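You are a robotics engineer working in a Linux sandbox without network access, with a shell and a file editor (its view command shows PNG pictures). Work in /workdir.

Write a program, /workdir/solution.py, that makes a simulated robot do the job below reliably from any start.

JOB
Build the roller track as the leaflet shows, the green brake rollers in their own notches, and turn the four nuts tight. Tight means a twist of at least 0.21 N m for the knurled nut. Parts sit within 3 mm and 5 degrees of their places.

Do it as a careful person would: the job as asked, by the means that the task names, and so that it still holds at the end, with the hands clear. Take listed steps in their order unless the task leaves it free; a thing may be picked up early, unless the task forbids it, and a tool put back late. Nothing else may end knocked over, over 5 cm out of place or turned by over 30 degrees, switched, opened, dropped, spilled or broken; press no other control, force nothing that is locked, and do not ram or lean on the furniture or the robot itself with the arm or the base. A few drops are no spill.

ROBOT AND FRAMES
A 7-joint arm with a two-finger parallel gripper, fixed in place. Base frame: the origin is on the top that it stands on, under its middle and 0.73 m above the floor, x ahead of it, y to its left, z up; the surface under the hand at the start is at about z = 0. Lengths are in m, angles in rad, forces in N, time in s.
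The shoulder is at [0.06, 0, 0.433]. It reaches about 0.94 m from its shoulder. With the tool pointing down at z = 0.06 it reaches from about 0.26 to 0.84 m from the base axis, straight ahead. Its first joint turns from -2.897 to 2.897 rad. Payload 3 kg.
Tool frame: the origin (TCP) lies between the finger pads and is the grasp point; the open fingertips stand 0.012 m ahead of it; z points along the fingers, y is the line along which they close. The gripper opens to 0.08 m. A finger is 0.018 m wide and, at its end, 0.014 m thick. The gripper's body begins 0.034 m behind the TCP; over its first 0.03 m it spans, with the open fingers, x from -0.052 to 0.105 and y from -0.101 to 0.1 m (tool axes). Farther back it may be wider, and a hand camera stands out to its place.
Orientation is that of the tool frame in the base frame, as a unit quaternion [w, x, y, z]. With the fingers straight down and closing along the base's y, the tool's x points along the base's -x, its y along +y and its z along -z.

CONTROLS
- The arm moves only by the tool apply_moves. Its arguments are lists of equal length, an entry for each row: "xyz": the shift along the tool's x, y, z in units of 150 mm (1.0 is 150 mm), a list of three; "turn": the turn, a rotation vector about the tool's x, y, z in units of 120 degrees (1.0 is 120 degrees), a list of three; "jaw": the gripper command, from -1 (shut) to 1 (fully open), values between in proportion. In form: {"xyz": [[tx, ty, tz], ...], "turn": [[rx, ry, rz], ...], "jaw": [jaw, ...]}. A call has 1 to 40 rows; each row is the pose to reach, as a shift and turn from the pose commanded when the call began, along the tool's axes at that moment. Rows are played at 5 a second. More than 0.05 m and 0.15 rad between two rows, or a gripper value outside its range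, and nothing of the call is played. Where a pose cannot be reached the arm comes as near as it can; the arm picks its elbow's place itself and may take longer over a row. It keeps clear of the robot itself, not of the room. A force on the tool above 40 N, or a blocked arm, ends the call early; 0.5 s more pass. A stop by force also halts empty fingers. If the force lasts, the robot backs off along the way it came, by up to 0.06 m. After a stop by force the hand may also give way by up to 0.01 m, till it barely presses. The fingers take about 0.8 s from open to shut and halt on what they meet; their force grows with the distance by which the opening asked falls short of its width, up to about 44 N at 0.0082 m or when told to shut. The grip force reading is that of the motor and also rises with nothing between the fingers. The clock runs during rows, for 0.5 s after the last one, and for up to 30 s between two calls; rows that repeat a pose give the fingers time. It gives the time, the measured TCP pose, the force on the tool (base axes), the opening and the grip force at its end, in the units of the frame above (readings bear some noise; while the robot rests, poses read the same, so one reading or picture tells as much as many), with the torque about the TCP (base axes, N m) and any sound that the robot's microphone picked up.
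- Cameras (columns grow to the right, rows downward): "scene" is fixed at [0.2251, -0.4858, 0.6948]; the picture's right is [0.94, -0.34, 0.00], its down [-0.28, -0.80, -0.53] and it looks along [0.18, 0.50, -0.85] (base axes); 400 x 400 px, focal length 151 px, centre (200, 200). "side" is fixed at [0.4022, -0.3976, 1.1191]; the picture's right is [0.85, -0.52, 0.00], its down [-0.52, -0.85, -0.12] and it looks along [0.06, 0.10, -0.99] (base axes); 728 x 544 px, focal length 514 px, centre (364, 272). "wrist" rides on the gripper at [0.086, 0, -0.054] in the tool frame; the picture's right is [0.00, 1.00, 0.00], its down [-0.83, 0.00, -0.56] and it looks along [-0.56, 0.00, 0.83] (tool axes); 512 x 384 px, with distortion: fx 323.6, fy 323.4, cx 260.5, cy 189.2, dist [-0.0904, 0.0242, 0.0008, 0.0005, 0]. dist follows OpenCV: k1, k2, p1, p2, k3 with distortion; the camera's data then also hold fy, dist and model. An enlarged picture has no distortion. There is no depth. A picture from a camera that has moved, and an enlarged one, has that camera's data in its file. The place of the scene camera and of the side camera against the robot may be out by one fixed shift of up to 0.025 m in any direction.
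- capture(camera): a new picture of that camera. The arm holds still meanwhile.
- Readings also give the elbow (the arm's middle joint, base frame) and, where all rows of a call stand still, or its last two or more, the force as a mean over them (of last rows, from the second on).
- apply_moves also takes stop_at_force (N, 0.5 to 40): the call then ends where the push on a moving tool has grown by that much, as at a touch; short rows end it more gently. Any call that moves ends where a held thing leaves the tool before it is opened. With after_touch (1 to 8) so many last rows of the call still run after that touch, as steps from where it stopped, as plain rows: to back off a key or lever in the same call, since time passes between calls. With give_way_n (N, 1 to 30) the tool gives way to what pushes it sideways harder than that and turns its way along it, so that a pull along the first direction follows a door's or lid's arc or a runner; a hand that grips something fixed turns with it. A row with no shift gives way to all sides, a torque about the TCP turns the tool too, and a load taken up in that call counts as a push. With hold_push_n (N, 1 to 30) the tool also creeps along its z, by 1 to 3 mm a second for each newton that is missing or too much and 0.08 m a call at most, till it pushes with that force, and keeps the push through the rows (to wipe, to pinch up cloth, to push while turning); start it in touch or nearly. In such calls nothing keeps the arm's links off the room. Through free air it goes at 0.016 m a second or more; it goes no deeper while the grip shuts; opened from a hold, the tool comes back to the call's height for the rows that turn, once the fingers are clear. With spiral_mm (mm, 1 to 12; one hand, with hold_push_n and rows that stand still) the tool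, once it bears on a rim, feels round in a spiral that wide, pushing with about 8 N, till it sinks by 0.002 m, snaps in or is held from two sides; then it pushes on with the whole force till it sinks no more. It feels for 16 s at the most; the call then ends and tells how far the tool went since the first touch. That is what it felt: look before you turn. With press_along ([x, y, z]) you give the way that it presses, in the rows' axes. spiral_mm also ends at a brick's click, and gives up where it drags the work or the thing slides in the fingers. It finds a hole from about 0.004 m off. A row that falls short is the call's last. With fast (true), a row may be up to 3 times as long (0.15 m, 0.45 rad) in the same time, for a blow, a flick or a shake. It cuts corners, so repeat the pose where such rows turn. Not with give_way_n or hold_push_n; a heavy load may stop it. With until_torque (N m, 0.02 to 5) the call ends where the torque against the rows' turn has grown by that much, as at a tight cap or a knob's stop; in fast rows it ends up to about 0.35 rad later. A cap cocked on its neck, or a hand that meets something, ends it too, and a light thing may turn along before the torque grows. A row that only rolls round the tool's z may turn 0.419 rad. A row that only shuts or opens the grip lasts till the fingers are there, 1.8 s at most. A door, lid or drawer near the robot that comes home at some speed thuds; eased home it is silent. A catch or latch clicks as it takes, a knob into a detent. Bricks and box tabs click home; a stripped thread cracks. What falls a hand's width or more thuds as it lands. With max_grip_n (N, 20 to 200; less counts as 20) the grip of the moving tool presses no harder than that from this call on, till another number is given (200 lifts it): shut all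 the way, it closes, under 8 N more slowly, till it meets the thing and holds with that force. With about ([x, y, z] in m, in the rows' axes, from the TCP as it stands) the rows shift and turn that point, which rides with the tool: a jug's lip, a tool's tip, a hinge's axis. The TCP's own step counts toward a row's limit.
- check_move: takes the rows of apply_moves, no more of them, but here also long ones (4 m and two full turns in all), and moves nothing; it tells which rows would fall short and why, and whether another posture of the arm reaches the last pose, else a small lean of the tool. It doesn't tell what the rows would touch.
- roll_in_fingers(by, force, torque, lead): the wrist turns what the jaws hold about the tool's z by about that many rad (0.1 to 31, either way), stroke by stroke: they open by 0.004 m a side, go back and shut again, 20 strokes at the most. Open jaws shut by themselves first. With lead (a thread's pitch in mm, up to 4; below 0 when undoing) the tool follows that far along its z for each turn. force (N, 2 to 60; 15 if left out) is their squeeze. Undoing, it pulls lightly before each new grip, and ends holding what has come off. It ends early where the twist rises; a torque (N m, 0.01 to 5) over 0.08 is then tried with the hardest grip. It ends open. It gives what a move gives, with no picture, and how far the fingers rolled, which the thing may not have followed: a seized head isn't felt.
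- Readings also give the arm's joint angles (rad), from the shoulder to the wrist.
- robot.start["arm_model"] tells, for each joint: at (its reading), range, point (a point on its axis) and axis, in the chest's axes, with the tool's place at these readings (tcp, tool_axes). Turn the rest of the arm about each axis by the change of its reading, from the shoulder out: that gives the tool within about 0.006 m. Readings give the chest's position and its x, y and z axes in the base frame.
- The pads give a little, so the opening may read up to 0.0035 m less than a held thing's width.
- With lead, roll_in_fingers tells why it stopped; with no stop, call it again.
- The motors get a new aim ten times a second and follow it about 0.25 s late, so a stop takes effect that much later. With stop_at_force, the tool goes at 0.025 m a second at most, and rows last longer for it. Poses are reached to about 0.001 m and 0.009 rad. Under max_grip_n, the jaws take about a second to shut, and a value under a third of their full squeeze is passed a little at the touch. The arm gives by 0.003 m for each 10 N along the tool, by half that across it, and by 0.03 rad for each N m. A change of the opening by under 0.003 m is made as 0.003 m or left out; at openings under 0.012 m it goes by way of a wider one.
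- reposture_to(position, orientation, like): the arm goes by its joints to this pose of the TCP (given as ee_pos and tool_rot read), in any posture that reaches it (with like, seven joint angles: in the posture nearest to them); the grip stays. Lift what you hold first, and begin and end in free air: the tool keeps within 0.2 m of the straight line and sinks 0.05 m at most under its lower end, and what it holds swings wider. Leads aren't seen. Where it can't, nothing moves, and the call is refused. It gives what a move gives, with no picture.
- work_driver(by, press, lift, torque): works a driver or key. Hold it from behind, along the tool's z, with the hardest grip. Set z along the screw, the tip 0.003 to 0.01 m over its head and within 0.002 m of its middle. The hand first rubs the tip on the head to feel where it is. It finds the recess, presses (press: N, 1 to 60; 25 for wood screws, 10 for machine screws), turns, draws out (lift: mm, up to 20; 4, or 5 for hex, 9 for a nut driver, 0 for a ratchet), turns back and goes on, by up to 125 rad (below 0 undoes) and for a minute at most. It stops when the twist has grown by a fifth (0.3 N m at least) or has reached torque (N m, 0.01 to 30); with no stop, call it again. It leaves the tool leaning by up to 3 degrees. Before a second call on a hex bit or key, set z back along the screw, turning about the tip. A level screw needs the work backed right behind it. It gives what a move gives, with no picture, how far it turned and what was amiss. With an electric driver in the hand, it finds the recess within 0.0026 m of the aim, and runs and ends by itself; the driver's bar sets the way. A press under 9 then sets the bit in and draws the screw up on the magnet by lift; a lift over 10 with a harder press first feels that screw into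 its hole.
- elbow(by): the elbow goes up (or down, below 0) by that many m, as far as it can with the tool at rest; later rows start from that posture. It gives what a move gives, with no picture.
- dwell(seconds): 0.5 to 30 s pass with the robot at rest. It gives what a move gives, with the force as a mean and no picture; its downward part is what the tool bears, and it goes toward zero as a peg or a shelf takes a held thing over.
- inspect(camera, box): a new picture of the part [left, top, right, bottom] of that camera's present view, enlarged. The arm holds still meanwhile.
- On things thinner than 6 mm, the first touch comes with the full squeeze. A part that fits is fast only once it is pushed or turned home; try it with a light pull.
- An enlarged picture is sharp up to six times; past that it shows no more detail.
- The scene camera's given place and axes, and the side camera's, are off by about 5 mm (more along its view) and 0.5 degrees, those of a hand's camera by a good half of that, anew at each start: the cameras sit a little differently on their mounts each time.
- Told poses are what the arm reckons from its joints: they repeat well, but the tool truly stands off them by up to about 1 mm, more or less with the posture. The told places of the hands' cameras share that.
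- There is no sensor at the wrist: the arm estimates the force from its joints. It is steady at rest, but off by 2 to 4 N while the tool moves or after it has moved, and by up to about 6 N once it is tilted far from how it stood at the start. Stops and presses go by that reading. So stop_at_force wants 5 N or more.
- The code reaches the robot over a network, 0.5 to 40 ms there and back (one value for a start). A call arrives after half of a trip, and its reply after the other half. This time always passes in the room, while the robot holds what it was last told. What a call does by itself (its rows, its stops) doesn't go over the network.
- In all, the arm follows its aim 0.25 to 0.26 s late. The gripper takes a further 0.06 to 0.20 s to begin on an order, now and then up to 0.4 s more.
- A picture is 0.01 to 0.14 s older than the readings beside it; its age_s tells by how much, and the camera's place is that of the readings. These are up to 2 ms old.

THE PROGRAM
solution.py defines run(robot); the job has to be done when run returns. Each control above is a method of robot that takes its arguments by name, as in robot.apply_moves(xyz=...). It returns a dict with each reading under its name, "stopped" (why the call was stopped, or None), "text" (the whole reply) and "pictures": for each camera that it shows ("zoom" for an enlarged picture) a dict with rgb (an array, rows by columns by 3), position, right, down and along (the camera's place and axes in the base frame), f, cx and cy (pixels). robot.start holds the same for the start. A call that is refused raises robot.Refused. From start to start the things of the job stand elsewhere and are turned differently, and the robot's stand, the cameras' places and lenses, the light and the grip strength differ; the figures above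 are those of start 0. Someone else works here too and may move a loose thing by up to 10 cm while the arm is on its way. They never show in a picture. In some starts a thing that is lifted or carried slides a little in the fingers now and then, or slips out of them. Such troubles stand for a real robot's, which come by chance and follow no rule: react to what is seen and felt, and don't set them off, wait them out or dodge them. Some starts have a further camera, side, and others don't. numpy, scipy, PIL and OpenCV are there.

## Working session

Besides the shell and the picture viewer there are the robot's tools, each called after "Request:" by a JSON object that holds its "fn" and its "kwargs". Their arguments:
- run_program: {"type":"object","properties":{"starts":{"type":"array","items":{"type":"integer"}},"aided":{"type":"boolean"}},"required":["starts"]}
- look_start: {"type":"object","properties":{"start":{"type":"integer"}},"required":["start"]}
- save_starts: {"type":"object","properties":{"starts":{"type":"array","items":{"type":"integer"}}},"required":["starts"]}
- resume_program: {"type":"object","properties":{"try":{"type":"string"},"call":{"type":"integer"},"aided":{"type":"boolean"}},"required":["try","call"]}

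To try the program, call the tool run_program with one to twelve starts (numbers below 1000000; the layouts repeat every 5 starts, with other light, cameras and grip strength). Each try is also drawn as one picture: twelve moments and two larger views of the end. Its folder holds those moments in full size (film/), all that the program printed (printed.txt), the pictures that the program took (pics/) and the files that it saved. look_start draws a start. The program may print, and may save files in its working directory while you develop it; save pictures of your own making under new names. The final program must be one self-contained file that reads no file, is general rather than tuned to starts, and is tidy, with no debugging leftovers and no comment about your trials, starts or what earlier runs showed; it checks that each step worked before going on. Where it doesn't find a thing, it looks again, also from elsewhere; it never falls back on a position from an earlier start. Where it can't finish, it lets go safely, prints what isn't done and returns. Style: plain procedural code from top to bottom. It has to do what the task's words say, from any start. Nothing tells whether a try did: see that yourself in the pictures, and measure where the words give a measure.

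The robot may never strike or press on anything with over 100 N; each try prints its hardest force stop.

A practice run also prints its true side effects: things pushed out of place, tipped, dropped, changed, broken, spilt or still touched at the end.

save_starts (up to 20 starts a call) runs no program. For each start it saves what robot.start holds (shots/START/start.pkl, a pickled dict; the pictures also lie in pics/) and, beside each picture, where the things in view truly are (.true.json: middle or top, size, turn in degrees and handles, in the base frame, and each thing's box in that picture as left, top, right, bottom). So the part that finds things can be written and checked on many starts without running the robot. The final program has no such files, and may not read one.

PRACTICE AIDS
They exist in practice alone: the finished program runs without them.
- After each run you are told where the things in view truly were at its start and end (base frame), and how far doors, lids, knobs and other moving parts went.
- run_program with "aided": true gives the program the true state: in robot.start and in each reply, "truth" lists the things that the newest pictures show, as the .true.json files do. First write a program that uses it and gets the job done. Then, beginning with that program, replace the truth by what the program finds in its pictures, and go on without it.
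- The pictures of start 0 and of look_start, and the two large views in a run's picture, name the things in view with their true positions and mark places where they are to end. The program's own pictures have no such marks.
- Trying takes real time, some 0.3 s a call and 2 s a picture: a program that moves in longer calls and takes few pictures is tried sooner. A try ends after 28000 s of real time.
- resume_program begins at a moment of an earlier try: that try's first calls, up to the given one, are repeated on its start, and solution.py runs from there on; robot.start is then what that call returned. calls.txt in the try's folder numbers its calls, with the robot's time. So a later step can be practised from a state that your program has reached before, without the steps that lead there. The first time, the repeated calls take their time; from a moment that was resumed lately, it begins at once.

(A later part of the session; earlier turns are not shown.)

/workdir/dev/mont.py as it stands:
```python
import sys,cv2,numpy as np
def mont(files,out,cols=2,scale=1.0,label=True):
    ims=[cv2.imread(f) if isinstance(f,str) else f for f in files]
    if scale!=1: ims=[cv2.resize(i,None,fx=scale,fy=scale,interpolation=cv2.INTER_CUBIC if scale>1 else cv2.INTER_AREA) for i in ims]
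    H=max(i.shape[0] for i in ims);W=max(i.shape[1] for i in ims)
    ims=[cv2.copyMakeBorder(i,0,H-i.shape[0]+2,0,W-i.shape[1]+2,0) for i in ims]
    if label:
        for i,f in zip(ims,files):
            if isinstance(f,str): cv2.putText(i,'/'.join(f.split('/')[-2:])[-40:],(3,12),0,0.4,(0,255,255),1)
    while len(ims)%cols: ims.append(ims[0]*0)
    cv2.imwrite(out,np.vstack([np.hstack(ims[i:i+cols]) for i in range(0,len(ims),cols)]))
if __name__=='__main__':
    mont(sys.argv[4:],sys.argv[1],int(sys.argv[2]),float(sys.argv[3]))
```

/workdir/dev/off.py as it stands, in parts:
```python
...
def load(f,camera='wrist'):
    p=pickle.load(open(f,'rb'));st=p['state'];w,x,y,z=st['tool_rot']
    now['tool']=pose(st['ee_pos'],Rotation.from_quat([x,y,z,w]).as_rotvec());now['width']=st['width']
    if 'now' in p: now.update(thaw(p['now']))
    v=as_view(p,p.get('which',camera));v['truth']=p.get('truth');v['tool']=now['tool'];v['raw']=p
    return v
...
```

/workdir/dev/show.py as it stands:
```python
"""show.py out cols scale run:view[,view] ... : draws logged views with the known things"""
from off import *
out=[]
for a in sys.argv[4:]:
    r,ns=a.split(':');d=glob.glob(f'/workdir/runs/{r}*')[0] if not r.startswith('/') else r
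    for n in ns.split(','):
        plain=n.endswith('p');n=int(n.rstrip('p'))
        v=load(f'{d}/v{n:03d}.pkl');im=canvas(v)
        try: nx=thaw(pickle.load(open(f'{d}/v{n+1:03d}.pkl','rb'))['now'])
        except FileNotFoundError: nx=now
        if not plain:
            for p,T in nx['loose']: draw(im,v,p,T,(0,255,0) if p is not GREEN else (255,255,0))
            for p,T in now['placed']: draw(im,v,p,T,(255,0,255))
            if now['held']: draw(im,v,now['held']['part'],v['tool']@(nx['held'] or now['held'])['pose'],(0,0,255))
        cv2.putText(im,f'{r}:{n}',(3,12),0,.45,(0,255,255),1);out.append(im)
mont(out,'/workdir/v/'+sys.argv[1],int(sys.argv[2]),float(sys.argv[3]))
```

```bash
cd /workdir; ./lg 033_start32 120 215 200
```

```text
[ 120 159.8] view 31 wrist
[ 120 159.8] fit ((view31),green roller,[440.5,-205.6,36.0,90.0,0.0,0.0]) -> ([440.9,-206.1,36.9,90.3,-0.9,-0.0],0.7874)
[ 120 159.8] <- sits_right True
[ 120 159.8] <- install True
[ 120 159.8] install (,steel roller,[8.1,0.0,36.0,90.0,0.0,0.0])
[ 120 159.8] locate (,steel roller,[212.6,-208.4,25.6,90.1,-0.5,-0.0])
[ 121 162.2] . apply 9 [252.4,-248.0,152.0,89.8,-0.2,0.2] w 0.0799 F [-1.0,0.1,0.4] q [-1.5,0.2,0.4,2.9,-0.6,0.1,-2.0] 
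[ 122 162.2] view 32 wrist
[ 122 162.2] stock (view32,(steel roller),False) steel [120,-209,26,90]; steel [212,-208,25,90]
[ 122 162.2] <- locate ([212.3,-208.4,25.3,90.2,-0.5,-0.0],view32)
[ 122 162.2] pick (,steel roller,[212.3,-208.4,25.3,90.2,-0.5,-0.0],view32)
[ 123 162.2] handiest [212.3,-208.5,29.3,90.2,-7.4,-0.0] 0.038
[ 124 164.7] . apply 5 [212.6,-213.0,64.4,90.2,-7.4,0.1] w 0.0799 F [-1.8,0.6,0.7] q [-1.0,0.5,-0.2,2.8,-0.9,-0.2,-1.9] 
[ 125 164.7] view 33 wrist
[ 125 164.7] fit ((view33),steel roller,[212.3,-208.4,26.0,90.2,0.0,0.0]) -> ([213.4,-208.5,26.0,90.1,0.0,0.0],0.8491)
[ 126 165.9] . apply 1 [212.7,-212.8,64.5,90.2,-7.4,0.1] w 0.0377 F [-2.3,0.6,0.5]
[ 127 166.6] . apply 1 [213.7,-212.6,59.9,90.4,-6.9,0.1] w 0.0377 F [-1.9,-0.7,0.7]
[ 128 168.7] . apply 8 s9 [212.7,-208.6,29.7,90.3,-6.9,0.1] w 0.0377 F [-0.9,0.3,-1.6] q [-0.9,0.7,-0.3,2.8,-0.8,-0.3,-1.9] 
[ 129 169.8] . apply 1 [212.8,-208.7,29.8,90.3,-6.9,0.1] w 0.0252 F [-0.4,1.1,-1.8]
[ 130 170.7] . apply 2 [213.4,-210.8,62.0,90.3,-6.9,0.1] w 0.0258 F [-0.2,1.5,-1.8]
[ 130 170.7] <- pick True
[ 130 170.7] insert (,[8.1,0.0,36.0,90.0,0.0,0.0])
[ 131 171.3] . apply 11 [213.9,-210.9,77.9,90.3,-6.8,0.1] w 0.0 F [-0.6,0.9,-0.4] q [-1.1,0.5,-0.2,2.9,-1.0,-0.1,-1.8] stopped in row 1: the held thing left the tool; the commanded pose is now the mea
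[ 131 171.3] <- insert False
[ 132 172.8] . apply 1 [213.8,-210.8,77.6,90.4,-6.8,0.1] w 0.0797 F [-0.9,1.1,-0.8]
[ 132 172.8] locate (,steel roller,[213.9,-210.9,26.0,90.3,0.0,0.0])
[ 133 174.3] . apply 5 [253.7,-249.8,152.2,90.3,0.1,0.1] w 0.0797 F [-1.2,0.4,-1.0] q [-1.6,0.2,0.5,2.9,-0.7,0.1,-2.0] 
[ 134 174.3] view 34 wrist
[ 134 174.3] stock (view34,(steel roller),True) steel [120,-209,26,90]; steel [215,-208,26,92]
[ 134 174.3] <- locate ([214.9,-208.1,26.0,91.8,0.6,0.0],view34)
[ 134 174.3] pick (,steel roller,[214.9,-208.1,26.0,91.8,0.6,0.0],view34)
[ 135 174.3] handiest [214.9,-208.1,30.0,91.8,-6.3,0.0] 0.038
[ 136 177.9] . apply 6 [215.1,-212.3,64.7,91.8,-6.6,-0.2] w 0.0797 F [-0.2,-0.3,-0.5] q [-0.9,0.6,-0.3,2.8,-1.1,-0.2,-1.7] 
[ 137 177.9] view 35 wrist
[ 137 177.9] fit ((view35),steel roller,[214.9,-208.1,26.0,91.8,0.0,0.0]) -> ([216.3,-207.2,26.0,92.0,0.0,0.0],0.5966)
[ 138 179.6] . apply 1 [215.4,-212.2,64.9,91.8,-6.5,-0.1] w 0.0382 F [-0.6,0.1,-0.7]
[ 139 180.3] . apply 1 [216.6,-211.4,60.3,91.8,-6.5,-0.1] w 0.0382 F [-0.6,0.9,-1.4]
[ 140 181.1] . apply 1 [216.5,-210.5,59.5,92.3,-7.0,-0.1] w 0.0382 F [-0.9,1.0,-1.0]
[ 141 183.2] . apply 8 s9 [216.1,-207.9,30.1,92.3,-7.0,-0.1] w 0.0382 F [-2.0,-0.2,-0.9] q [-0.8,0.7,-0.4,2.8,-1.0,-0.3,-1.8] 
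[ 142 184.3] . apply 1 [216.1,-208.1,30.1,91.8,-7.0,-0.2] w 0.0251 F [-3.0,-1.6,-0.2]
[ 143 185.2] . apply 2 [215.6,-209.2,61.8,91.9,-7.1,-0.0] w 0.0251 F [-1.4,0.3,-2.6]
[ 143 185.2] <- pick True
[ 143 185.2] insert (,[8.1,0.0,36.0,90.0,0.0,0.0])
[ 144 186.4] . apply 11 [280.1,-208.5,111.7,91.8,-7.0,0.2] w 0.0 F [-1.6,0.6,-0.3] q [-1.4,0.4,0.4,2.8,-0.8,0.1,-1.8] stopped in row 4: the held thing left the tool; the commanded pose is now the meas
[ 144 186.4] <- insert False
[ 145 187.7] . apply 1 [280.2,-208.4,111.6,91.7,-7.0,0.2] w 0.0797 F [-1.0,0.8,0.0]
[ 145 187.7] locate (,steel roller,[280.1,-208.5,26.0,91.8,0.0,0.0])
[ 146 189.0] . apply 4 [320.9,-247.3,152.4,91.6,0.2,0.0] w 0.0797 F [-1.5,0.9,-1.4]
[ 147 189.0] view 36 wrist
[ 147 189.0] stock (view36,(steel roller),True) steel [120,-209,26,90]; steel [209,-213,26,86]
[ 148 192.9] . apply 5 [246.2,-255.7,151.7,85.8,0.1,-0.3] w 0.0797 F [0.2,0.0,-1.9] q [-1.6,0.2,0.5,2.9,-0.7,0.1,-1.9] 
[ 149 192.9] view 37 wrist
[ 149 192.9] stock (view37,(steel roller),True) steel [120,-209,26,90]; steel [211,-212,26,90]
[ 149 192.9] <- locate ([210.6,-211.5,25.7,90.1,1.2,0.0],view37)
[ 149 192.9] pick (,steel roller,[210.6,-211.5,25.7,90.1,1.2,0.0],view37)
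[ 150 192.9] handiest [210.6,-211.4,29.7,90.1,-5.7,0.0] 0.038
[ 151 196.7] . apply 6 [210.3,-214.7,65.2,89.8,-6.1,0.1] w 0.0797 F [0.0,1.0,-1.0] q [-0.8,0.6,-0.4,2.8,-1.3,-0.3,-1.5] 
[ 152 196.7] view 38 wrist
[ 152 196.7] fit ((view38),steel roller,[210.6,-211.5,26.0,90.1,0.0,0.0]) -> ([212.6,-211.0,26.0,91.6,0.0,0.0],0.6167)
[ 153 198.4] . apply 1 [210.4,-214.6,65.2,89.8,-6.1,0.1] w 0.0378 F [-0.2,1.0,-1.2]
[ 154 199.1] . apply 1 [212.3,-215.1,59.4,91.7,-6.7,0.1] w 0.0378 F [-1.6,1.4,0.0]
[ 155 199.8] . apply 1 [212.2,-213.9,59.5,91.7,-6.7,0.1] w 0.0378 F [-1.4,1.5,-0.7]
[ 156 200.6] . apply 1 [213.2,-214.1,60.5,91.7,-6.7,0.1] w 0.0378 F [-1.5,0.7,-1.7]
[ 157 202.7] . apply 8 s9 [212.8,-211.1,29.6,91.7,-7.2,-0.0] w 0.0378 F [-1.0,0.6,-1.1] q [-0.7,0.8,-0.4,2.7,-1.2,-0.4,-1.6] 
[ 158 203.6] . apply 1 [212.5,-211.1,29.7,91.5,-7.2,-0.0] w 0.0252 F [-2.5,0.7,-0.3]
[ 159 204.5] . apply 2 [212.6,-214.0,61.5,91.9,-7.1,0.1] w 0.0251 F [-1.4,0.6,-3.7]
[ 159 204.5] <- pick True
[ 159 204.5] insert (,[8.1,0.0,36.0,90.0,0.0,0.0])
[ 160 207.3] . apply 11 [482.4,-206.2,112.2,89.9,-7.1,-0.1] w 0.0251 F [-2.3,1.5,-1.7] q [-1.2,0.6,0.6,2.4,-0.7,0.4,-1.6] 
[ 161 207.3] truth held steel roller minus belief [0.6,-7.9,3.5] yaw 18.0 tilt 61
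[ 161 207.3] view 39 wrist
[ 161 207.3] held [482.4,-206.1,108.5,89.9,0.2,-0.1] in [-0.3,0.0,-3.7,0.0,7.2,0.0]
[ 161 207.3] fit ((view39),frame,[474.3,-205.5,0.0,0.0,0.0,0.0]) -> ([474.4,-205.5,0.0,0.0,0.0,0.0],0.8818)
[ 161 207.3] <- aim [482.5,-205.6,39.7,-90.0,7.2,180.0]
[ 162 208.7] . apply 3 [482.8,-205.2,56.7,89.9,-7.2,0.1] w 0.0251 F [-0.1,0.6,-1.6]
[ 163 211.8] . apply 24 s9 [482.8,-205.6,47.8,90.0,-7.5,0.0] w 0.0251 F [-0.7,0.9,1.4] q [-1.1,0.8,0.4,2.3,-0.8,0.3,-1.5] stopped in row 13: TOUCH
[ 163 211.8] feel_in (,steel roller,0.0397)
[ 164 219.0] . apply 2 {'spiral_mm': 6,'hold_push_n': 12,'press_along': [0.12976074413847083,-3.191891195797325e-16,0.9915453339513175]} [486.7,-209.0,32.9,86.7,-2.8,-0.9] w 0.0252 F [2.2,0.6,-0.8] q 
[ 164 219.0] <- feel_in None
[ 165 220.7] . apply 6 s20 [486.9,-209.6,56.5,86.7,-2.9,-0.8] w 0.0252 F [-1.1,0.2,-2.1] q [-1.0,0.7,0.4,2.3,-0.8,0.3,-1.4] 
[ 166 222.0] . apply 4 [482.6,-205.6,111.8,89.9,-6.9,0.1] w 0.0252 F [-0.1,-0.6,-2.0]
[ 167 222.0] truth held steel roller minus belief [0.4,-7.5,4.9] yaw 31.0 tilt 66
[ 167 222.0] view 40 wrist
[ 167 222.0] held [481.0,-204.2,95.6,89.4,-11.7,0.2] in [-0.5,1.6,-16.2,-0.5,-4.8,0.0]
[ 167 222.0] fit ((view40),frame,[474.3,-205.5,0.0,0.0,0.0,0.0]) -> ([474.4,-205.4,0.0,0.0,0.0,0.0],0.8529)
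[ 167 222.0] <- aim [484.0,-203.5,52.1,-89.5,-4.8,180.0]
[ 168 223.7] . apply 3 [484.0,-203.1,70.0,90.7,4.3,-0.1] w 0.0252 F [-0.9,0.0,-1.4]
[ 169 224.4] . apply 1 [484.1,-202.6,67.9,90.7,5.1,-0.0] w 0.0252 F [-1.9,0.0,-1.1]
[ 170 225.1] . apply 1 [483.9,-204.9,70.1,90.7,4.7,-0.1] w 0.0252 F [-2.5,0.9,-2.6]
[ 171 225.8] . apply 1 [484.2,-203.0,68.5,90.7,4.8,-0.1] w 0.0252 F [-1.8,-0.6,-1.8]
[ 172 231.1] . apply 24 s9 [484.7,-204.2,47.5,90.6,4.5,-0.3] w 0.0252 F [0.5,-2.5,5.9] q [-0.8,0.7,0.2,2.3,-1.0,0.2,-1.2] 
[ 172 231.1] <- insert True
[ 173 232.9] . apply 1 [484.5,-204.2,47.4,90.6,4.4,-0.3] w 0.0302 F [-1.3,1.1,0.7]
[ 174 234.0] . apply 3 [483.7,-200.7,74.9,90.6,4.7,0.0] w 0.0302 F [-0.6,0.2,-0.6]
[ 175 235.3] . apply 1 [483.7,-200.8,74.7,90.6,4.7,0.0] w 0.0799 F [-0.6,0.2,-0.5]
[ 175 235.3] sits_right (,steel roller,[8.1,0.0,36.0,90.0,0.0,0.0])
[ 176 235.3] view 41 wrist
[ 176 235.3] fit ((view41),steel roller,[482.4,-205.5,36.0,90.0,0.0,0.0]) -> ([482.2,-204.7,36.2,90.5,1.6,0.0],0.3777)
[ 177 236.9] . apply 5 [522.5,-245.1,163.1,90.2,0.3,0.0] w 0.0799 F [0.2,2.5,0.2] q [-1.1,0.5,0.6,2.3,-0.6,0.5,-1.7] 
[ 178 236.9] view 42 wrist
[ 178 236.9] fit ((view42),steel roller,[482.4,-205.5,36.0,90.0,0.0,0.0]) -> ([481.0,-204.3,36.2,89.0,0.7,-0.0],0.1323)
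[ 178 236.9] <- sits_right False
[ 178 236.9] locate (,steel roller,[482.4,-205.5,36.0,90.0,0.0,0.0])
[ 179 238.1] . apply 3 [523.0,-245.4,161.5,90.2,-0.2,-0.0] w 0.0799 F [-1.1,2.2,0.9]
[ 180 238.1] view 43 wrist
[ 180 238.1] stock (view43,(steel roller),True) steel [120,-209,26,90]; steel [557,-89,26,-4]; steel [463,-60,11,176]
[ 181 243.8] . apply 15 [513.3,-126.1,152.6,-4.6,0.2,-0.0] w 0.0799 F [-0.7,-0.1,-0.2] q [-0.6,0.4,0.3,2.5,-0.3,0.3,0.0] 
[ 182 243.8] view 44 wrist
[ 182 243.8] stock (view44,(steel roller),True) steel [120,-209,26,90]; steel [463,-60,11,176]; steel [484,-213,40,89]
[ 183 250.4] . apply 15 [525.0,-252.8,164.9,89.4,-0.2,-0.2] w 0.0799 F [0.4,1.7,-0.6] q [-1.1,0.5,0.5,2.3,-0.5,0.5,-1.7] 
[ 184 250.4] view 45 wrist
[ 184 250.4] stock (view45,(steel roller),True) steel [120,-209,26,90]; steel [463,-60,11,176]; steel [589,-67,8,176]; steel [468,-81,26,176]
[ 185 256.3] . apply 15 [424.5,-118.3,151.3,-4.2,-0.2,-0.1] w 0.0799 F [0.4,0.3,-0.8] q [-0.6,0.2,0.2,2.7,-0.3,0.2,-0.0] 
[ 186 256.3] view 46 wrist
[ 186 256.3] stock (view46,(steel roller),True) steel [120,-209,26,90]; steel [463,-60,11,176]; steel [589,-67,8,176]; steel [644,-194,30,90]
[ 187 261.9] . apply 15 [683.7,-234.0,155.0,89.5,0.0,0.5] w 0.0799 F [-1.5,0.3,-0.5] q [-0.8,0.8,0.5,1.7,-0.6,0.8,-1.6] 
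[ 188 261.9] view 47 wrist
[ 188 261.9] stock (view47,(steel roller),True) steel [120,-209,26,90]; steel [463,-60,11,176]; steel [589,-67,8,176]
[ 188 261.9] search (,steel roller,[643.8,-193.8,30.3,89.7,0.5,-0.0])
[ 189 266.1] . apply 5 [643.3,-293.4,218.8,90.2,0.0,-0.3] w 0.0799 F [-0.2,0.0,-1.5] q [-1.0,0.7,0.6,1.8,-0.5,0.8,-1.7] 
[ 190 266.1] view 48 wrist
[ 190 266.1] stock (view48,(steel roller),True) steel [120,-209,26,90]; steel [463,-60,11,176]; steel [589,-67,8,176]
[ 191 272.4] . apply 11 [551.2,-230.1,219.3,21.2,-0.2,0.2] w 0.0799 F [0.9,1.3,-0.3] q [-0.9,0.4,0.4,2.2,-0.3,0.6,-0.6] 
[ 192 272.4] view 49 wrist
[ 192 272.4] stock (view49,(steel roller),True) steel [120,-209,26,90]; steel [463,-60,11,176]; steel [589,-67,8,176]
[ 193 278.5] . apply 12 [805.0,-278.5,309.3,90.4,25.9,0.3] w 0.0799 F [-0.3,0.3,-1.0] q [-0.5,0.9,0.4,1.1,-0.8,1.2,-1.5] 
[ 194 278.5] view 50 wrist
[ 194 278.5] stock (view50,(steel roller),True) steel [120,-209,26,90]; steel [463,-60,11,176]; steel [589,-67,8,176]
[ 195 284.7] . apply 12 [474.2,-267.2,357.3,89.9,26.1,-0.1] w 0.0799 F [0.7,-0.8,-0.5] q [-0.9,-0.1,0.4,2.5,-0.6,0.6,-1.6] 
[ 196 284.7] view 51 wrist
[ 196 284.7] stock (view51,(steel roller),True) steel [120,-209,26,90]; steel [463,-60,11,176]; steel [589,-67,8,176]
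[ 197 290.6] . apply 14 [104.9,-405.4,217.7,90.0,0.0,-0.2] w 0.0799 F [0.3,1.4,-0.9] q [-1.1,0.0,-0.4,2.7,0.0,0.4,-3.1] 
[ 198 290.6] view 52 wrist
[ 198 290.6] stock (view52,(steel roller),True) steel [120,-209,26,90]; steel [463,-60,11,176]; steel [589,-67,8,176]; steel [73,-201,24,89]
[ 198 290.6] <- search [73.2,-200.8,24.5,89.3,0.6,-0.0]
[ 199 295.8] . apply 6 [124.2,-297.0,151.6,89.4,-0.4,-0.1] w 0.0799 F [-0.8,-0.7,-0.8] q [-1.1,0.1,-0.2,3.0,0.4,0.1,-3.2] 
[ 200 295.8] view 53 wrist
[ 200 295.8] stock (view53,(steel roller),True) steel [463,-60,11,176]; steel [589,-67,8,176]; steel [121,-200,17,90]; steel [75,-207,26,90]
[ 200 295.8] <- locate ([75.0,-207.3,26.2,89.8,-0.9,0.0],view53)
[ 200 295.8] pick (,steel roller,[75.0,-207.3,26.2,89.8,-0.9,0.0],view53)
[ 201 295.8] handiest [75.0,-207.3,30.2,89.8,-12.4,0.0] 0.033
[ 202 301.1] . apply 7 [75.0,-215.0,63.8,89.8,-12.2,0.2] w 0.0799 F [-0.2,0.1,-0.3] q [-1.6,0.5,0.2,3.0,0.4,-0.1,-3.4] 
[ 203 301.1] view 54 wrist
[ 203 301.1] fit ((view54),steel roller,[75.0,-207.3,26.0,89.8,0.0,0.0]) -> ([74.9,-208.7,26.0,89.9,0.0,0.0],0.7061)
[ 204 302.3] . apply 1 [75.2,-215.0,63.8,89.7,-12.0,0.0] w 0.0326 F [-0.4,0.0,-0.2]
[ 205 303.0] . apply 1 [74.9,-215.3,59.0,90.2,-11.5,0.1] w 0.0326 F [-2.2,0.3,0.2]
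[ 206 305.1] . apply 8 s9 [75.0,-208.9,30.6,89.7,-11.6,0.1] w 0.0326 F [0.0,1.7,-0.6] q [-1.6,0.7,0.2,2.9,0.4,-0.3,-3.4] 
[ 207 306.0] . apply 1 [75.0,-209.0,30.8,89.7,-11.4,0.1] w 0.0252 F [-0.5,0.6,-0.9]
[ 208 307.1] . apply 2 [74.7,-212.2,62.1,89.7,-11.6,0.1] w 0.0252 F [-1.0,0.6,-2.4]
[ 208 307.1] <- pick True
[ 208 307.1] insert (,[8.1,0.0,36.0,90.0,0.0,0.0])
[ 209 310.6] . apply 15 [482.6,-204.6,113.5,90.1,-11.6,0.1] w 0.0252 F [-0.1,0.9,-2.6] q [-0.6,0.5,0.1,2.4,0.3,0.4,-2.4] 
[ 210 310.6] truth held steel roller minus belief [0.4,0.3,0.3] yaw 0.0 tilt 0
[ 210 310.6] view 55 wrist
[ 210 310.6] held [482.6,-204.3,108.7,90.1,-0.2,0.1] in [-0.7,0.0,-4.8,0.0,11.4,0.0]
[ 210 310.6] fit ((view55),frame,[474.3,-205.5,0.0,0.0,0.0,0.0]) -> ([474.5,-205.2,0.0,0.0,0.0,0.0],0.7076)
[ 210 310.6] <- aim [482.6,-205.5,40.8,-90.0,11.4,180.0]
[ 211 311.9] . apply 3 [483.0,-206.6,64.1,90.2,-11.0,-0.6] w 0.0252 F [-3.4,5.2,19.2]
[ 212 312.8] . apply 1 [483.9,-206.9,63.3,90.3,-11.0,-0.0] w 0.0252 F [-2.1,1.4,5.5] q stopped in row 1: the force on the tool passed its limit at 40 N (the readings are from after the stop); the comm
[ 213 313.5] . apply 1 [484.0,-206.8,63.2,90.3,-11.2,-0.2] w 0.0252 F [-2.0,0.2,12.6]
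[ 214 314.2] . apply 1 [484.0,-206.7,62.9,90.3,-11.5,-0.2] w 0.0252 F [-2.4,0.3,26.9]
[ 215 314.9] . apply 1 [483.5,-206.2,60.6,89.9,-11.3,-0.2] w 0.0253 F [-2.5,0.9,32.6]
```

```bash
cd /workdir/dev; python3 show.py a.png 3 1 033_start32:36,37,38,39,42,43,44,45,46
```

```text
(no output)
```

View /workdir/v/a.png

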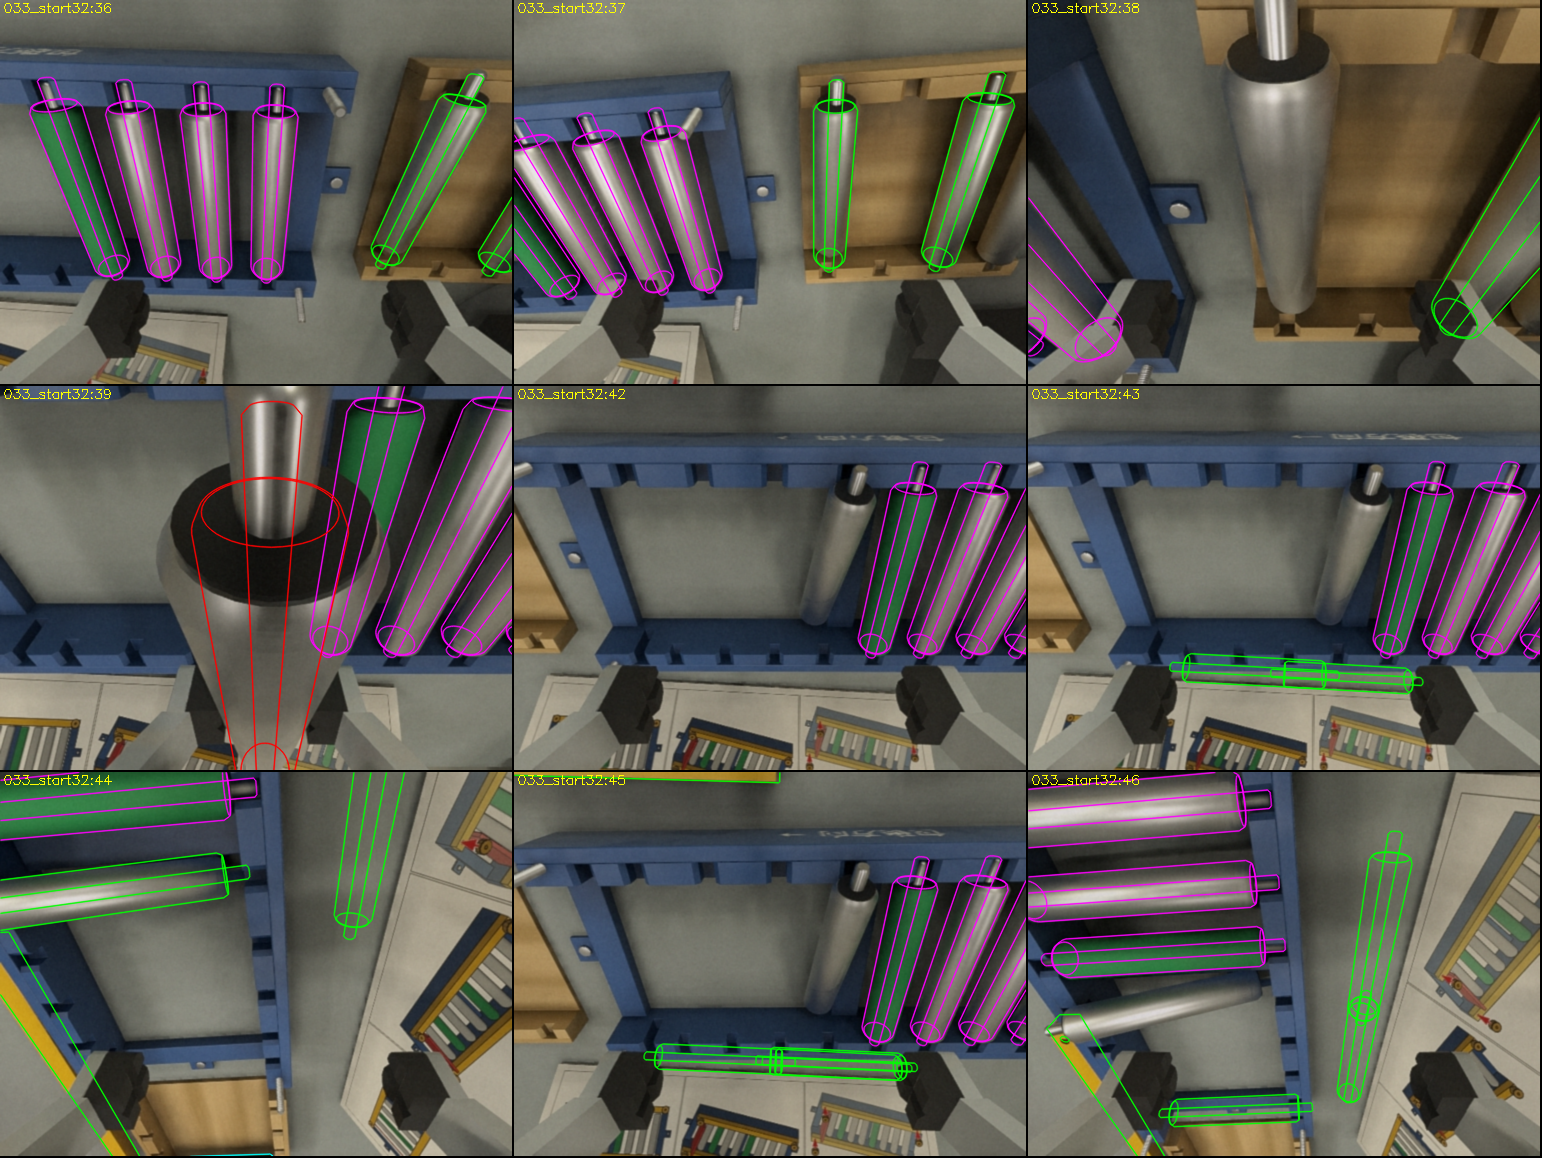

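```bash
cd /workdir; for d in runs/0{1[5-9],2*,3*}*; do n=$(grep -c "left the tool" $d/log.txt 2>/dev/null); [ "$n" != "0" ] && [ -n "$n" ] && { echo "$d"; grep "left the tool" $d/log.txt | sed -e 's/  */ /g' -e 's/, /,/g' | cut -c1-110; }; done; ls runs
```

```text
runs/028_start15
[ 240 338.4] . apply 11 [669.6,-292.2,113.7,-0.3,0.2,-0.3] w 0.0 F [1.1,-1.1,0.1] q [-0.7,0.9,0.2,1.6,-0.3,0.7
runs/028_start17
[ 114 167.8] . apply 2 [168.9,-208.2,61.5,89.8,-0.8,6.6] w 0.0 F [0.0,1.4,-1.4] q stopped in row 2: the held t
[ 212 290.0] . apply 22 [74.0,-211.7,62.6,89.7,-0.5,-0.2] w 0.0 F [-0.2,3.0,-0.5] q [-2.3,0.6,0.4,2.8,-2.3,0.3
runs/028_start18
[ 299 431.1] . apply 12 [196.7,-326.5,105.9,81.9,0.1,0.2] w 0.0 F [0.2,0.7,0.6] q [-1.5,0.4,0.1,2.7,-0.9,0.1,-
runs/030_start22
[ 32 45.7] . apply 2 [783.5,-208.7,62.2,89.8,0.1,0.1] w 0.0 F [2.7,-0.6,0.1] q stopped in row 2: the held thin
runs/030_start24
[ 110 150.3] . apply 12 [170.4,-212.6,65.0,90.1,-0.0,6.7] w 0.0 F [-1.2,-0.7,0.2] q [-1.1,0.6,0.2,3.0,0.6,-0.4
runs/033_start29
[ 271 298.4] . apply 13 [691.8,-306.8,112.7,3.6,0.2,-0.2] w 0.0 F [1.4,1.2,1.1] q [-0.7,1.0,0.3,1.5,-0.4,0.8,-
[ 452 716.0] . apply 12 [620.8,-276.5,111.5,2.0,-13.8,0.4] w 0.0 F [0.6,0.9,-0.7] q [-0.9,0.8,0.4,2.0,-0.5,0.2
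runs/033_start32
[ 39 56.3] . apply 17 [744.8,-208.0,112.2,90.5,0.0,-0.2] w 0.0 F [0.6,1.7,-0.7] q [-0.7,1.1,0.5,1.4,-0.6,0.8,-
[ 131 171.3] . apply 11 [213.9,-210.9,77.9,90.3,-6.8,0.1] w 0.0 F [-0.6,0.9,-0.4] q [-1.1,0.5,-0.2,2.9,-1.0,-0
[ 144 186.4] . apply 11 [280.1,-208.5,111.7,91.8,-7.0,0.2] w 0.0 F [-1.6,0.6,-0.3] q [-1.4,0.4,0.4,2.8,-0.8,0.
runs/033_start34
[ 193 203.0] . apply 2 [864.8,-209.1,60.6,90.2,0.1,-26.4] w 0.0 F [0.5,-0.2,1.2] q stopped in row 2: the held 
002_start1
003_start0
004_start0
005_start0
006_start2
007_start0
008_start3
009_start0
010_start0
011_start0
012_start0
013_start1
013_start2
013_start3
013_start4
013_start5
014_start10
014_start6
014_start7
014_start8
014_start9
015_start10
016_start8
017_start0
018_start10
019_start10
020_start10
021_start10
022_start10
023_start10
024_start10
025_start10
026_start10
027_start10
028_start11
028_start12
028_start13
028_start14
028_start15
028_start16
028_start17
028_start18
028_start19
028_start20
029_start14
030_start21
030_start22
030_start23
030_start24
030_start25
030_start26
030_start27
030_start28
031_start27
032_start0
033_start29
033_start30
033_start31
033_start32
033_start33
033_start34
033_start35
033_start36
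```

```bash
cd /workdir/dev; python3 - <<'E'
from off import *
for n in (34,36,37,38,39,42):
    p=pickle.load(open(f'/workdir/runs/033_start32/v{n:03d}.pkl','rb'))
    for t in p['truth']:
        if 'roller' in t['name'] and 'steel' in t['name']: print(n,{k:v for k,v in t.items() if k not in ('box','name')})
E
```

```text
34 {'centre': [0.216, -0.21, 0.03], 'size': [0.026, 0.162, 0.026], 'yaw': 1.0, 'tilt': 22, 'foot_top_z': [0.009, 0.051]}
34 {'centre': [0.356, -0.205, 0.036], 'size': [0.026, 0.162, 0.026], 'yaw': 0.0, 'tilt': 67, 'foot_top_z': [0.02, 0.053]}
34 {'centre': [0.121, -0.208, 0.026], 'size': [0.026, 0.162, 0.026], 'yaw': 0.0, 'tilt': 0, 'foot_top_z': [0.013, 0.039]}
34 {'centre': [0.315, -0.205, 0.036], 'size': [0.026, 0.162, 0.026], 'yaw': 0.0, 'tilt': 45, 'foot_top_z': [0.018, 0.054]}
34 {'centre': [0.075, -0.208, 0.026], 'size': [0.026, 0.162, 0.026], 'yaw': 0.0, 'tilt': 0, 'foot_top_z': [0.013, 0.039]}
34 {'centre': [0.398, -0.205, 0.037], 'size': [0.026, 0.162, 0.026], 'yaw': 0.0, 'tilt': 60, 'foot_top_z': [0.019, 0.054]}
36 {'centre': [0.212, -0.219, 0.029], 'size': [0.026, 0.162, 0.026], 'yaw': 19.0, 'tilt': 61, 'foot_top_z': [-0.002, 0.061]}
36 {'centre': [0.356, -0.205, 0.036], 'size': [0.026, 0.162, 0.026], 'yaw': 0.0, 'tilt': 67, 'foot_top_z': [0.02, 0.053]}
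36 {'centre': [0.121, -0.208, 0.026], 'size': [0.026, 0.162, 0.026], 'yaw': 0.0, 'tilt': 0, 'foot_top_z': [0.013, 0.039]}
36 {'centre': [0.315, -0.205, 0.036], 'size': [0.026, 0.162, 0.026], 'yaw': 0.0, 'tilt': 45, 'foot_top_z': [0.018, 0.054]}
36 {'centre': [0.075, -0.208, 0.026], 'size': [0.026, 0.162, 0.026], 'yaw': 0.0, 'tilt': 0, 'foot_top_z': [0.013, 0.039]}
36 {'centre': [0.398, -0.205, 0.037], 'size': [0.026, 0.162, 0.026], 'yaw': 0.0, 'tilt': 60, 'foot_top_z': [0.019, 0.054]}
37 {'centre': [0.212, -0.219, 0.029], 'size': [0.026, 0.162, 0.026], 'yaw': 19.0, 'tilt': 61, 'foot_top_z': [-0.002, 0.061]}
37 {'centre': [0.356, -0.205, 0.036], 'size': [0.026, 0.162, 0.026], 'yaw': 0.0, 'tilt': 67, 'foot_top_z': [0.02, 0.053]}
37 {'centre': [0.121, -0.208, 0.026], 'size': [0.026, 0.162, 0.026], 'yaw': 0.0, 'tilt': 0, 'foot_top_z': [0.013, 0.039]}
37 {'centre': [0.315, -0.205, 0.036], 'size': [0.026, 0.162, 0.026], 'yaw': 0.0, 'tilt': 45, 'foot_top_z': [0.018, 0.054]}
37 {'centre': [0.075, -0.208, 0.026], 'size': [0.026, 0.162, 0.026], 'yaw': 0.0, 'tilt': 0, 'foot_top_z': [0.013, 0.039]}
37 {'centre': [0.398, -0.205, 0.037], 'size': [0.026, 0.162, 0.026], 'yaw': 0.0, 'tilt': 60, 'foot_top_z': [0.019, 0.054]}
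38 {'centre': [0.212, -0.219, 0.029], 'size': [0.026, 0.162, 0.026], 'yaw': 19.0, 'tilt': 61, 'foot_top_z': [-0.002, 0.061]}
38 {'centre': [0.356, -0.205, 0.036], 'size': [0.026, 0.162, 0.026], 'yaw': 0.0, 'tilt': 67, 'foot_top_z': [0.02, 0.053]}
38 {'centre': [0.121, -0.208, 0.026], 'size': [0.026, 0.162, 0.026], 'yaw': 0.0, 'tilt': 0, 'foot_top_z': [0.013, 0.039]}
38 {'centre': [0.315, -0.205, 0.036], 'size': [0.026, 0.162, 0.026], 'yaw': 0.0, 'tilt': 45, 'foot_top_z': [0.018, 0.054]}
38 {'centre': [0.075, -0.208, 0.026], 'size': [0.026, 0.162, 0.026], 'yaw': 0.0, 'tilt': 0, 'foot_top_z': [0.013, 0.039]}
38 {'centre': [0.398, -0.205, 0.037], 'size': [0.026, 0.162, 0.026], 'yaw': 0.0, 'tilt': 60, 'foot_top_z': [0.019, 0.054]}
39 {'centre': [0.483, -0.214, 0.112], 'size': [0.026, 0.162, 0.026], 'yaw': 18.0, 'tilt': 61, 'foot_top_z': [0.079, 0.144]}
39 {'centre': [0.356, -0.205, 0.036], 'size': [0.026, 0.162, 0.026], 'yaw': 0.0, 'tilt': 67, 'foot_top_z': [0.02, 0.053]}
39 {'centre': [0.121, -0.208, 0.026], 'size': [0.026, 0.162, 0.026], 'yaw': 0.0, 'tilt': 0, 'foot_top_z': [0.013, 0.039]}
39 {'centre': [0.315, -0.205, 0.036], 'size': [0.026, 0.162, 0.026], 'yaw': 0.0, 'tilt': 45, 'foot_top_z': [0.018, 0.054]}
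39 {'centre': [0.075, -0.208, 0.026], 'size': [0.026, 0.162, 0.026], 'yaw': 0.0, 'tilt': 0, 'foot_top_z': [0.013, 0.039]}
39 {'centre': [0.398, -0.205, 0.037], 'size': [0.026, 0.162, 0.026], 'yaw': 0.0, 'tilt': 60, 'foot_top_z': [0.019, 0.054]}
42 {'centre': [0.487, -0.214, 0.034], 'size': [0.026, 0.162, 0.026], 'yaw': 22.0, 'tilt': 57, 'foot_top_z': [-0.01, 0.078]}
42 {'centre': [0.356, -0.205, 0.036], 'size': [0.026, 0.162, 0.026], 'yaw': 0.0, 'tilt': 67, 'foot_top_z': [0.02, 0.053]}
42 {'centre': [0.121, -0.208, 0.026], 'size': [0.026, 0.162, 0.026], 'yaw': 0.0, 'tilt': 0, 'foot_top_z': [0.013, 0.039]}
42 {'centre': [0.315, -0.205, 0.036], 'size': [0.026, 0.162, 0.026], 'yaw': 0.0, 'tilt': 45, 'foot_top_z': [0.018, 0.054]}
42 {'centre': [0.075, -0.208, 0.026], 'size': [0.026, 0.162, 0.026], 'yaw': 0.0, 'tilt': 0, 'foot_top_z': [0.013, 0.039]}
42 {'centre': [0.398, -0.205, 0.037], 'size': [0.026, 0.162, 0.026], 'yaw': 0.0, 'tilt': 60, 'foot_top_z': [0.019, 0.054]}
```

```bash
cd /workdir; ./lg 033_start29 262 300 160 | grep -v "\. apply"; ./lg 033_start29 440 520 160 | grep -v "\. apply" | head -70
```

```text
[ 263 289.6] view 50 wrist
[ 263 289.6] fit ((view50),rail,[726.6,-334.7,9.0,4.2,0.0,0.0]) -> ([726.7,-335.5,9.0,4.1,0.0,0.0],1)
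[ 270 297.2] <- pick True
[ 270 297.2] insert (,[0.0,81.0,54.0,0.0,0.0,0.0])
[ 271 298.4] <- insert False
[ 272 299.9] locate (,rail,[691.8,-306.8,9.0,3.6,0.0,0.0])
[ 274 302.1] view 51 wrist
[ 274 302.1] stock (view51,(rail),True) rail [321,-403,9,2]; rail [726,-320,9,3]
[ 276 303.9] view 52 wrist
[ 276 303.9] stock (view52,(rail),True) rail [321,-403,9,2]; rail [728,-320,9,3]
[ 276 303.9] <- locate ([727.9,-319.8,9.0,3.2,-0.0,0.0],view52)
[ 276 303.9] pick (,rail,[727.9,-319.8,9.0,3.2,-0.0,0.0],view52)
[ 277 303.9] handiest [692.0,-321.8,20.5,3.2,-0.0,0.0] 0.032
[ 279 306.7] view 53 wrist
[ 279 306.7] fit ((view53),rail,[727.9,-319.8,9.0,3.2,0.0,0.0]) -> ([728.0,-320.8,9.0,2.9,0.0,0.0],0.9122)
[ 284 313.3] <- pick True
[ 284 313.3] insert (,[0.0,81.0,54.0,0.0,0.0,0.0])
[ 286 316.4] truth held guide rail minus belief [-4.9,-0.1,0.7] yaw 0.0 tilt 90
[ 286 316.4] view 54 wrist
[ 286 316.4] held [475.0,-124.6,97.3,0.0,-0.3,0.2] in [36.0,0.2,-15.2,0.0,-0.2,-0.0]
[ 286 316.4] fit ((view54),frame,[474.6,-205.4,0.0,-0.1,0.0,0.0]) -> ([474.6,-205.4,0.0,-0.1,0.0,0.0],1)
[ 286 316.4] <- aim [438.8,-124.6,69.3,179.9,-0.2,-180.0]
[ 288 320.4] feel_in (,rail,0.0693)
[ 290 337.4] truth held guide rail minus belief [-4.5,-0.6,4.7] yaw 0.0 tilt 90
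[ 290 337.4] view 55 wrist
[ 290 337.4] held [474.5,-122.3,79.0,-0.1,1.0,-0.3] in [36.0,0.4,-16.5,-0.1,1.1,-0.0]
[ 291 342.8] <- feel_in None
[ 294 345.1] truth held guide rail minus belief [-4.6,-0.3,6.3] yaw 0.0 tilt 90
[ 294 345.1] view 56 wrist
[ 294 345.1] held [475.6,-124.9,98.4,-0.2,-0.7,0.2] in [36.1,0.2,-15.7,-0.2,0.3,-0.0]
[ 294 345.1] fit ((view56),frame,[474.6,-205.4,0.0,-0.1,0.0,0.0]) -> ([474.6,-205.4,0.0,-0.1,0.0,0.0],1)
[ 294 345.1] <- aim [438.6,-124.7,69.5,-179.8,0.3,180.0]
[ 298 350.6] feel_in (,rail,0.06953)
[ 300 367.8] truth held guide rail minus belief [-5.0,-0.1,5.2] yaw -1.0 tilt 90
[ 300 367.8] view 57 wrist
[ 300 367.8] held [475.0,-122.7,79.6,-0.5,0.5,-0.3] in [36.1,0.3,-15.9,0.1,0.9,0.0]
[ 441 695.7] truth held guide rail minus belief [-19.1,0.1,2.8] yaw 0.0 tilt 90
[ 441 695.7] view 82 wrist
[ 441 695.7] held [475.1,-124.0,98.5,-0.2,1.4,-0.1] in [34.9,0.2,-20.2,-0.1,11.4,-0.0]
[ 441 695.7] fit ((view82),frame,[474.6,-205.4,0.0,-0.1,0.0,0.0]) -> ([474.6,-205.4,0.0,-0.1,0.0,0.0],1)
[ 441 695.7] <- aim [436.5,-124.6,66.9,-179.9,11.4,-180.0]
[ 444 702.9] feel_in (,rail,0.06694)
[ 445 702.9] truth held guide rail minus belief [-19.9,0.2,0.9] yaw 0.0 tilt 90
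[ 445 702.9] view 83 wrist
[ 445 702.9] held [474.9,-124.3,68.1,0.0,4.6,-0.1] in [34.5,0.2,-22.2,-0.1,15.8,0.0]
[ 446 708.4] <- feel_in None
[ 447 709.9] <- insert False
[ 447 709.9] set_down ()
[ 455 719.4] <- set_down [659.6,-274.8,9.0,2.1,0.0,0.0]
[ 455 719.4] locate (,rail,[659.6,-274.8,9.0,2.1,0.0,0.0])
[ 457 721.2] view 84 wrist
[ 457 721.2] stock (view84,(rail),True) rail [321,-403,9,2]
[ 457 721.2] search (,rail,[659.6,-274.8,9.0,2.1,0.0,0.0])
[ 459 725.2] view 85 wrist
[ 459 725.2] stock (view85,(rail),True) rail [321,-403,9,2]
[ 461 728.4] view 86 wrist
[ 461 728.4] stock (view86,(rail),True) rail [321,-403,9,2]; rail [571,-293,9,73]
[ 461 728.4] <- search [570.9,-292.7,9.1,73.1,0.0,0.0]
[ 463 731.5] view 87 wrist
[ 463 731.5] stock (view87,(rail),True) rail [321,-403,9,2]
[ 463 731.5] search (,rail,[570.9,-292.7,9.1,73.1,0.0,0.0])
[ 465 733.1] view 88 wrist
[ 465 733.1] stock (view88,(rail),True) rail [321,-403,9,2]
[ 467 736.4] view 89 wrist
[ 467 736.4] stock (view89,(rail),True) rail [321,-403,9,2]
[ 469 739.5] view 90 wrist
[ 469 739.5] stock (view90,(rail),True) rail [321,-403,9,2]; rail [523,-303,9,82]
[ 469 739.5] <- search [523.1,-303.3,9.0,82.1,0.0,-0.0]
[ 471 743.1] view 91 wrist
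[ 471 743.1] stock (view91,(rail),True) rail [321,-403,9,2]
[ 471 743.1] search (,rail,[523.1,-303.3,9.0,82.1,0.0,-0.0])
[ 473 744.7] view 92 wrist
[ 473 744.7] stock (view92,(rail),True) rail [321,-403,9,2]
[ 475 747.9] view 93 wrist
[ 475 747.9] stock (view93,(rail),True) rail [321,-403,9,2]
[ 477 751.6] view 94 wrist
[ 477 751.6] stock (view94,(rail),True) rail [321,-403,9,2]; rail [523,-302,9,82]
[ 477 751.6] <- search [522.9,-302.3,9.0,82.0,0.0,-0.0]
[ 479 755.3] view 95 wrist
[ 479 755.3] stock (view95,(rail),True) rail [321,-403,9,2]
[ 479 755.3] search (,rail,[522.9,-302.3,9.0,82.0,0.0,-0.0])
[ 481 756.9] view 96 wrist
[ 481 756.9] stock (view96,(rail),True) rail [321,-403,9,2]
[ 483 760.1] view 97 wrist
[ 483 760.1] stock (view97,(rail),True) rail [321,-403,9,2]
[ 485 763.6] view 98 wrist
[ 485 763.6] stock (view98,(rail),True) rail [321,-403,9,2]; rail [558,-308,59,74]
[ 485 763.6] <- search [558.4,-307.8,58.6,73.5,-11.7,1.4]
[ 487 767.4] view 99 wrist
[ 487 767.4] stock (view99,(rail),True) rail [321,-403,9,2]; rail [605,-78,40,76]
[ 489 770.0] view 100 wrist
[ 489 770.0] stock (view100,(rail),True) rail [321,-403,9,2]
[ 489 770.0] search (,rail,[605.3,-77.7,40.2,76.1,-5.0,-0.3])
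[ 491 771.5] view 101 wrist
[ 491 771.5] stock (view101,(rail),True) rail [321,-403,9,2]
[ 493 774.3] view 102 wrist
[ 493 774.3] stock (view102,(rail),True) rail [321,-403,9,2]
[ 495 777.3] view 103 wrist
[ 495 777.3] stock (view103,(rail),True) rail [321,-403,9,2]; rail [523,-298,9,82]
[ 495 777.3] <- search [523.1,-298.3,9.0,82.2,0.0,-0.0]
[ 497 780.9] view 104 wrist
[ 497 780.9] stock (view104,(rail),True) rail [321,-403,9,2]
[ 497 780.9] search (,rail,[523.1,-298.3,9.0,82.2,0.0,-0.0])
[ 499 782.6] view 105 wrist
[ 499 782.6] stock (view105,(rail),True) rail [321,-403,9,2]
[ 501 785.6] view 106 wrist
```

```bash
cd /workdir/dev; python3 show.py a.png 3 1 033_start29:49p,52p,53p,84,85,86,87,98,99
```

```text
(no output)
```

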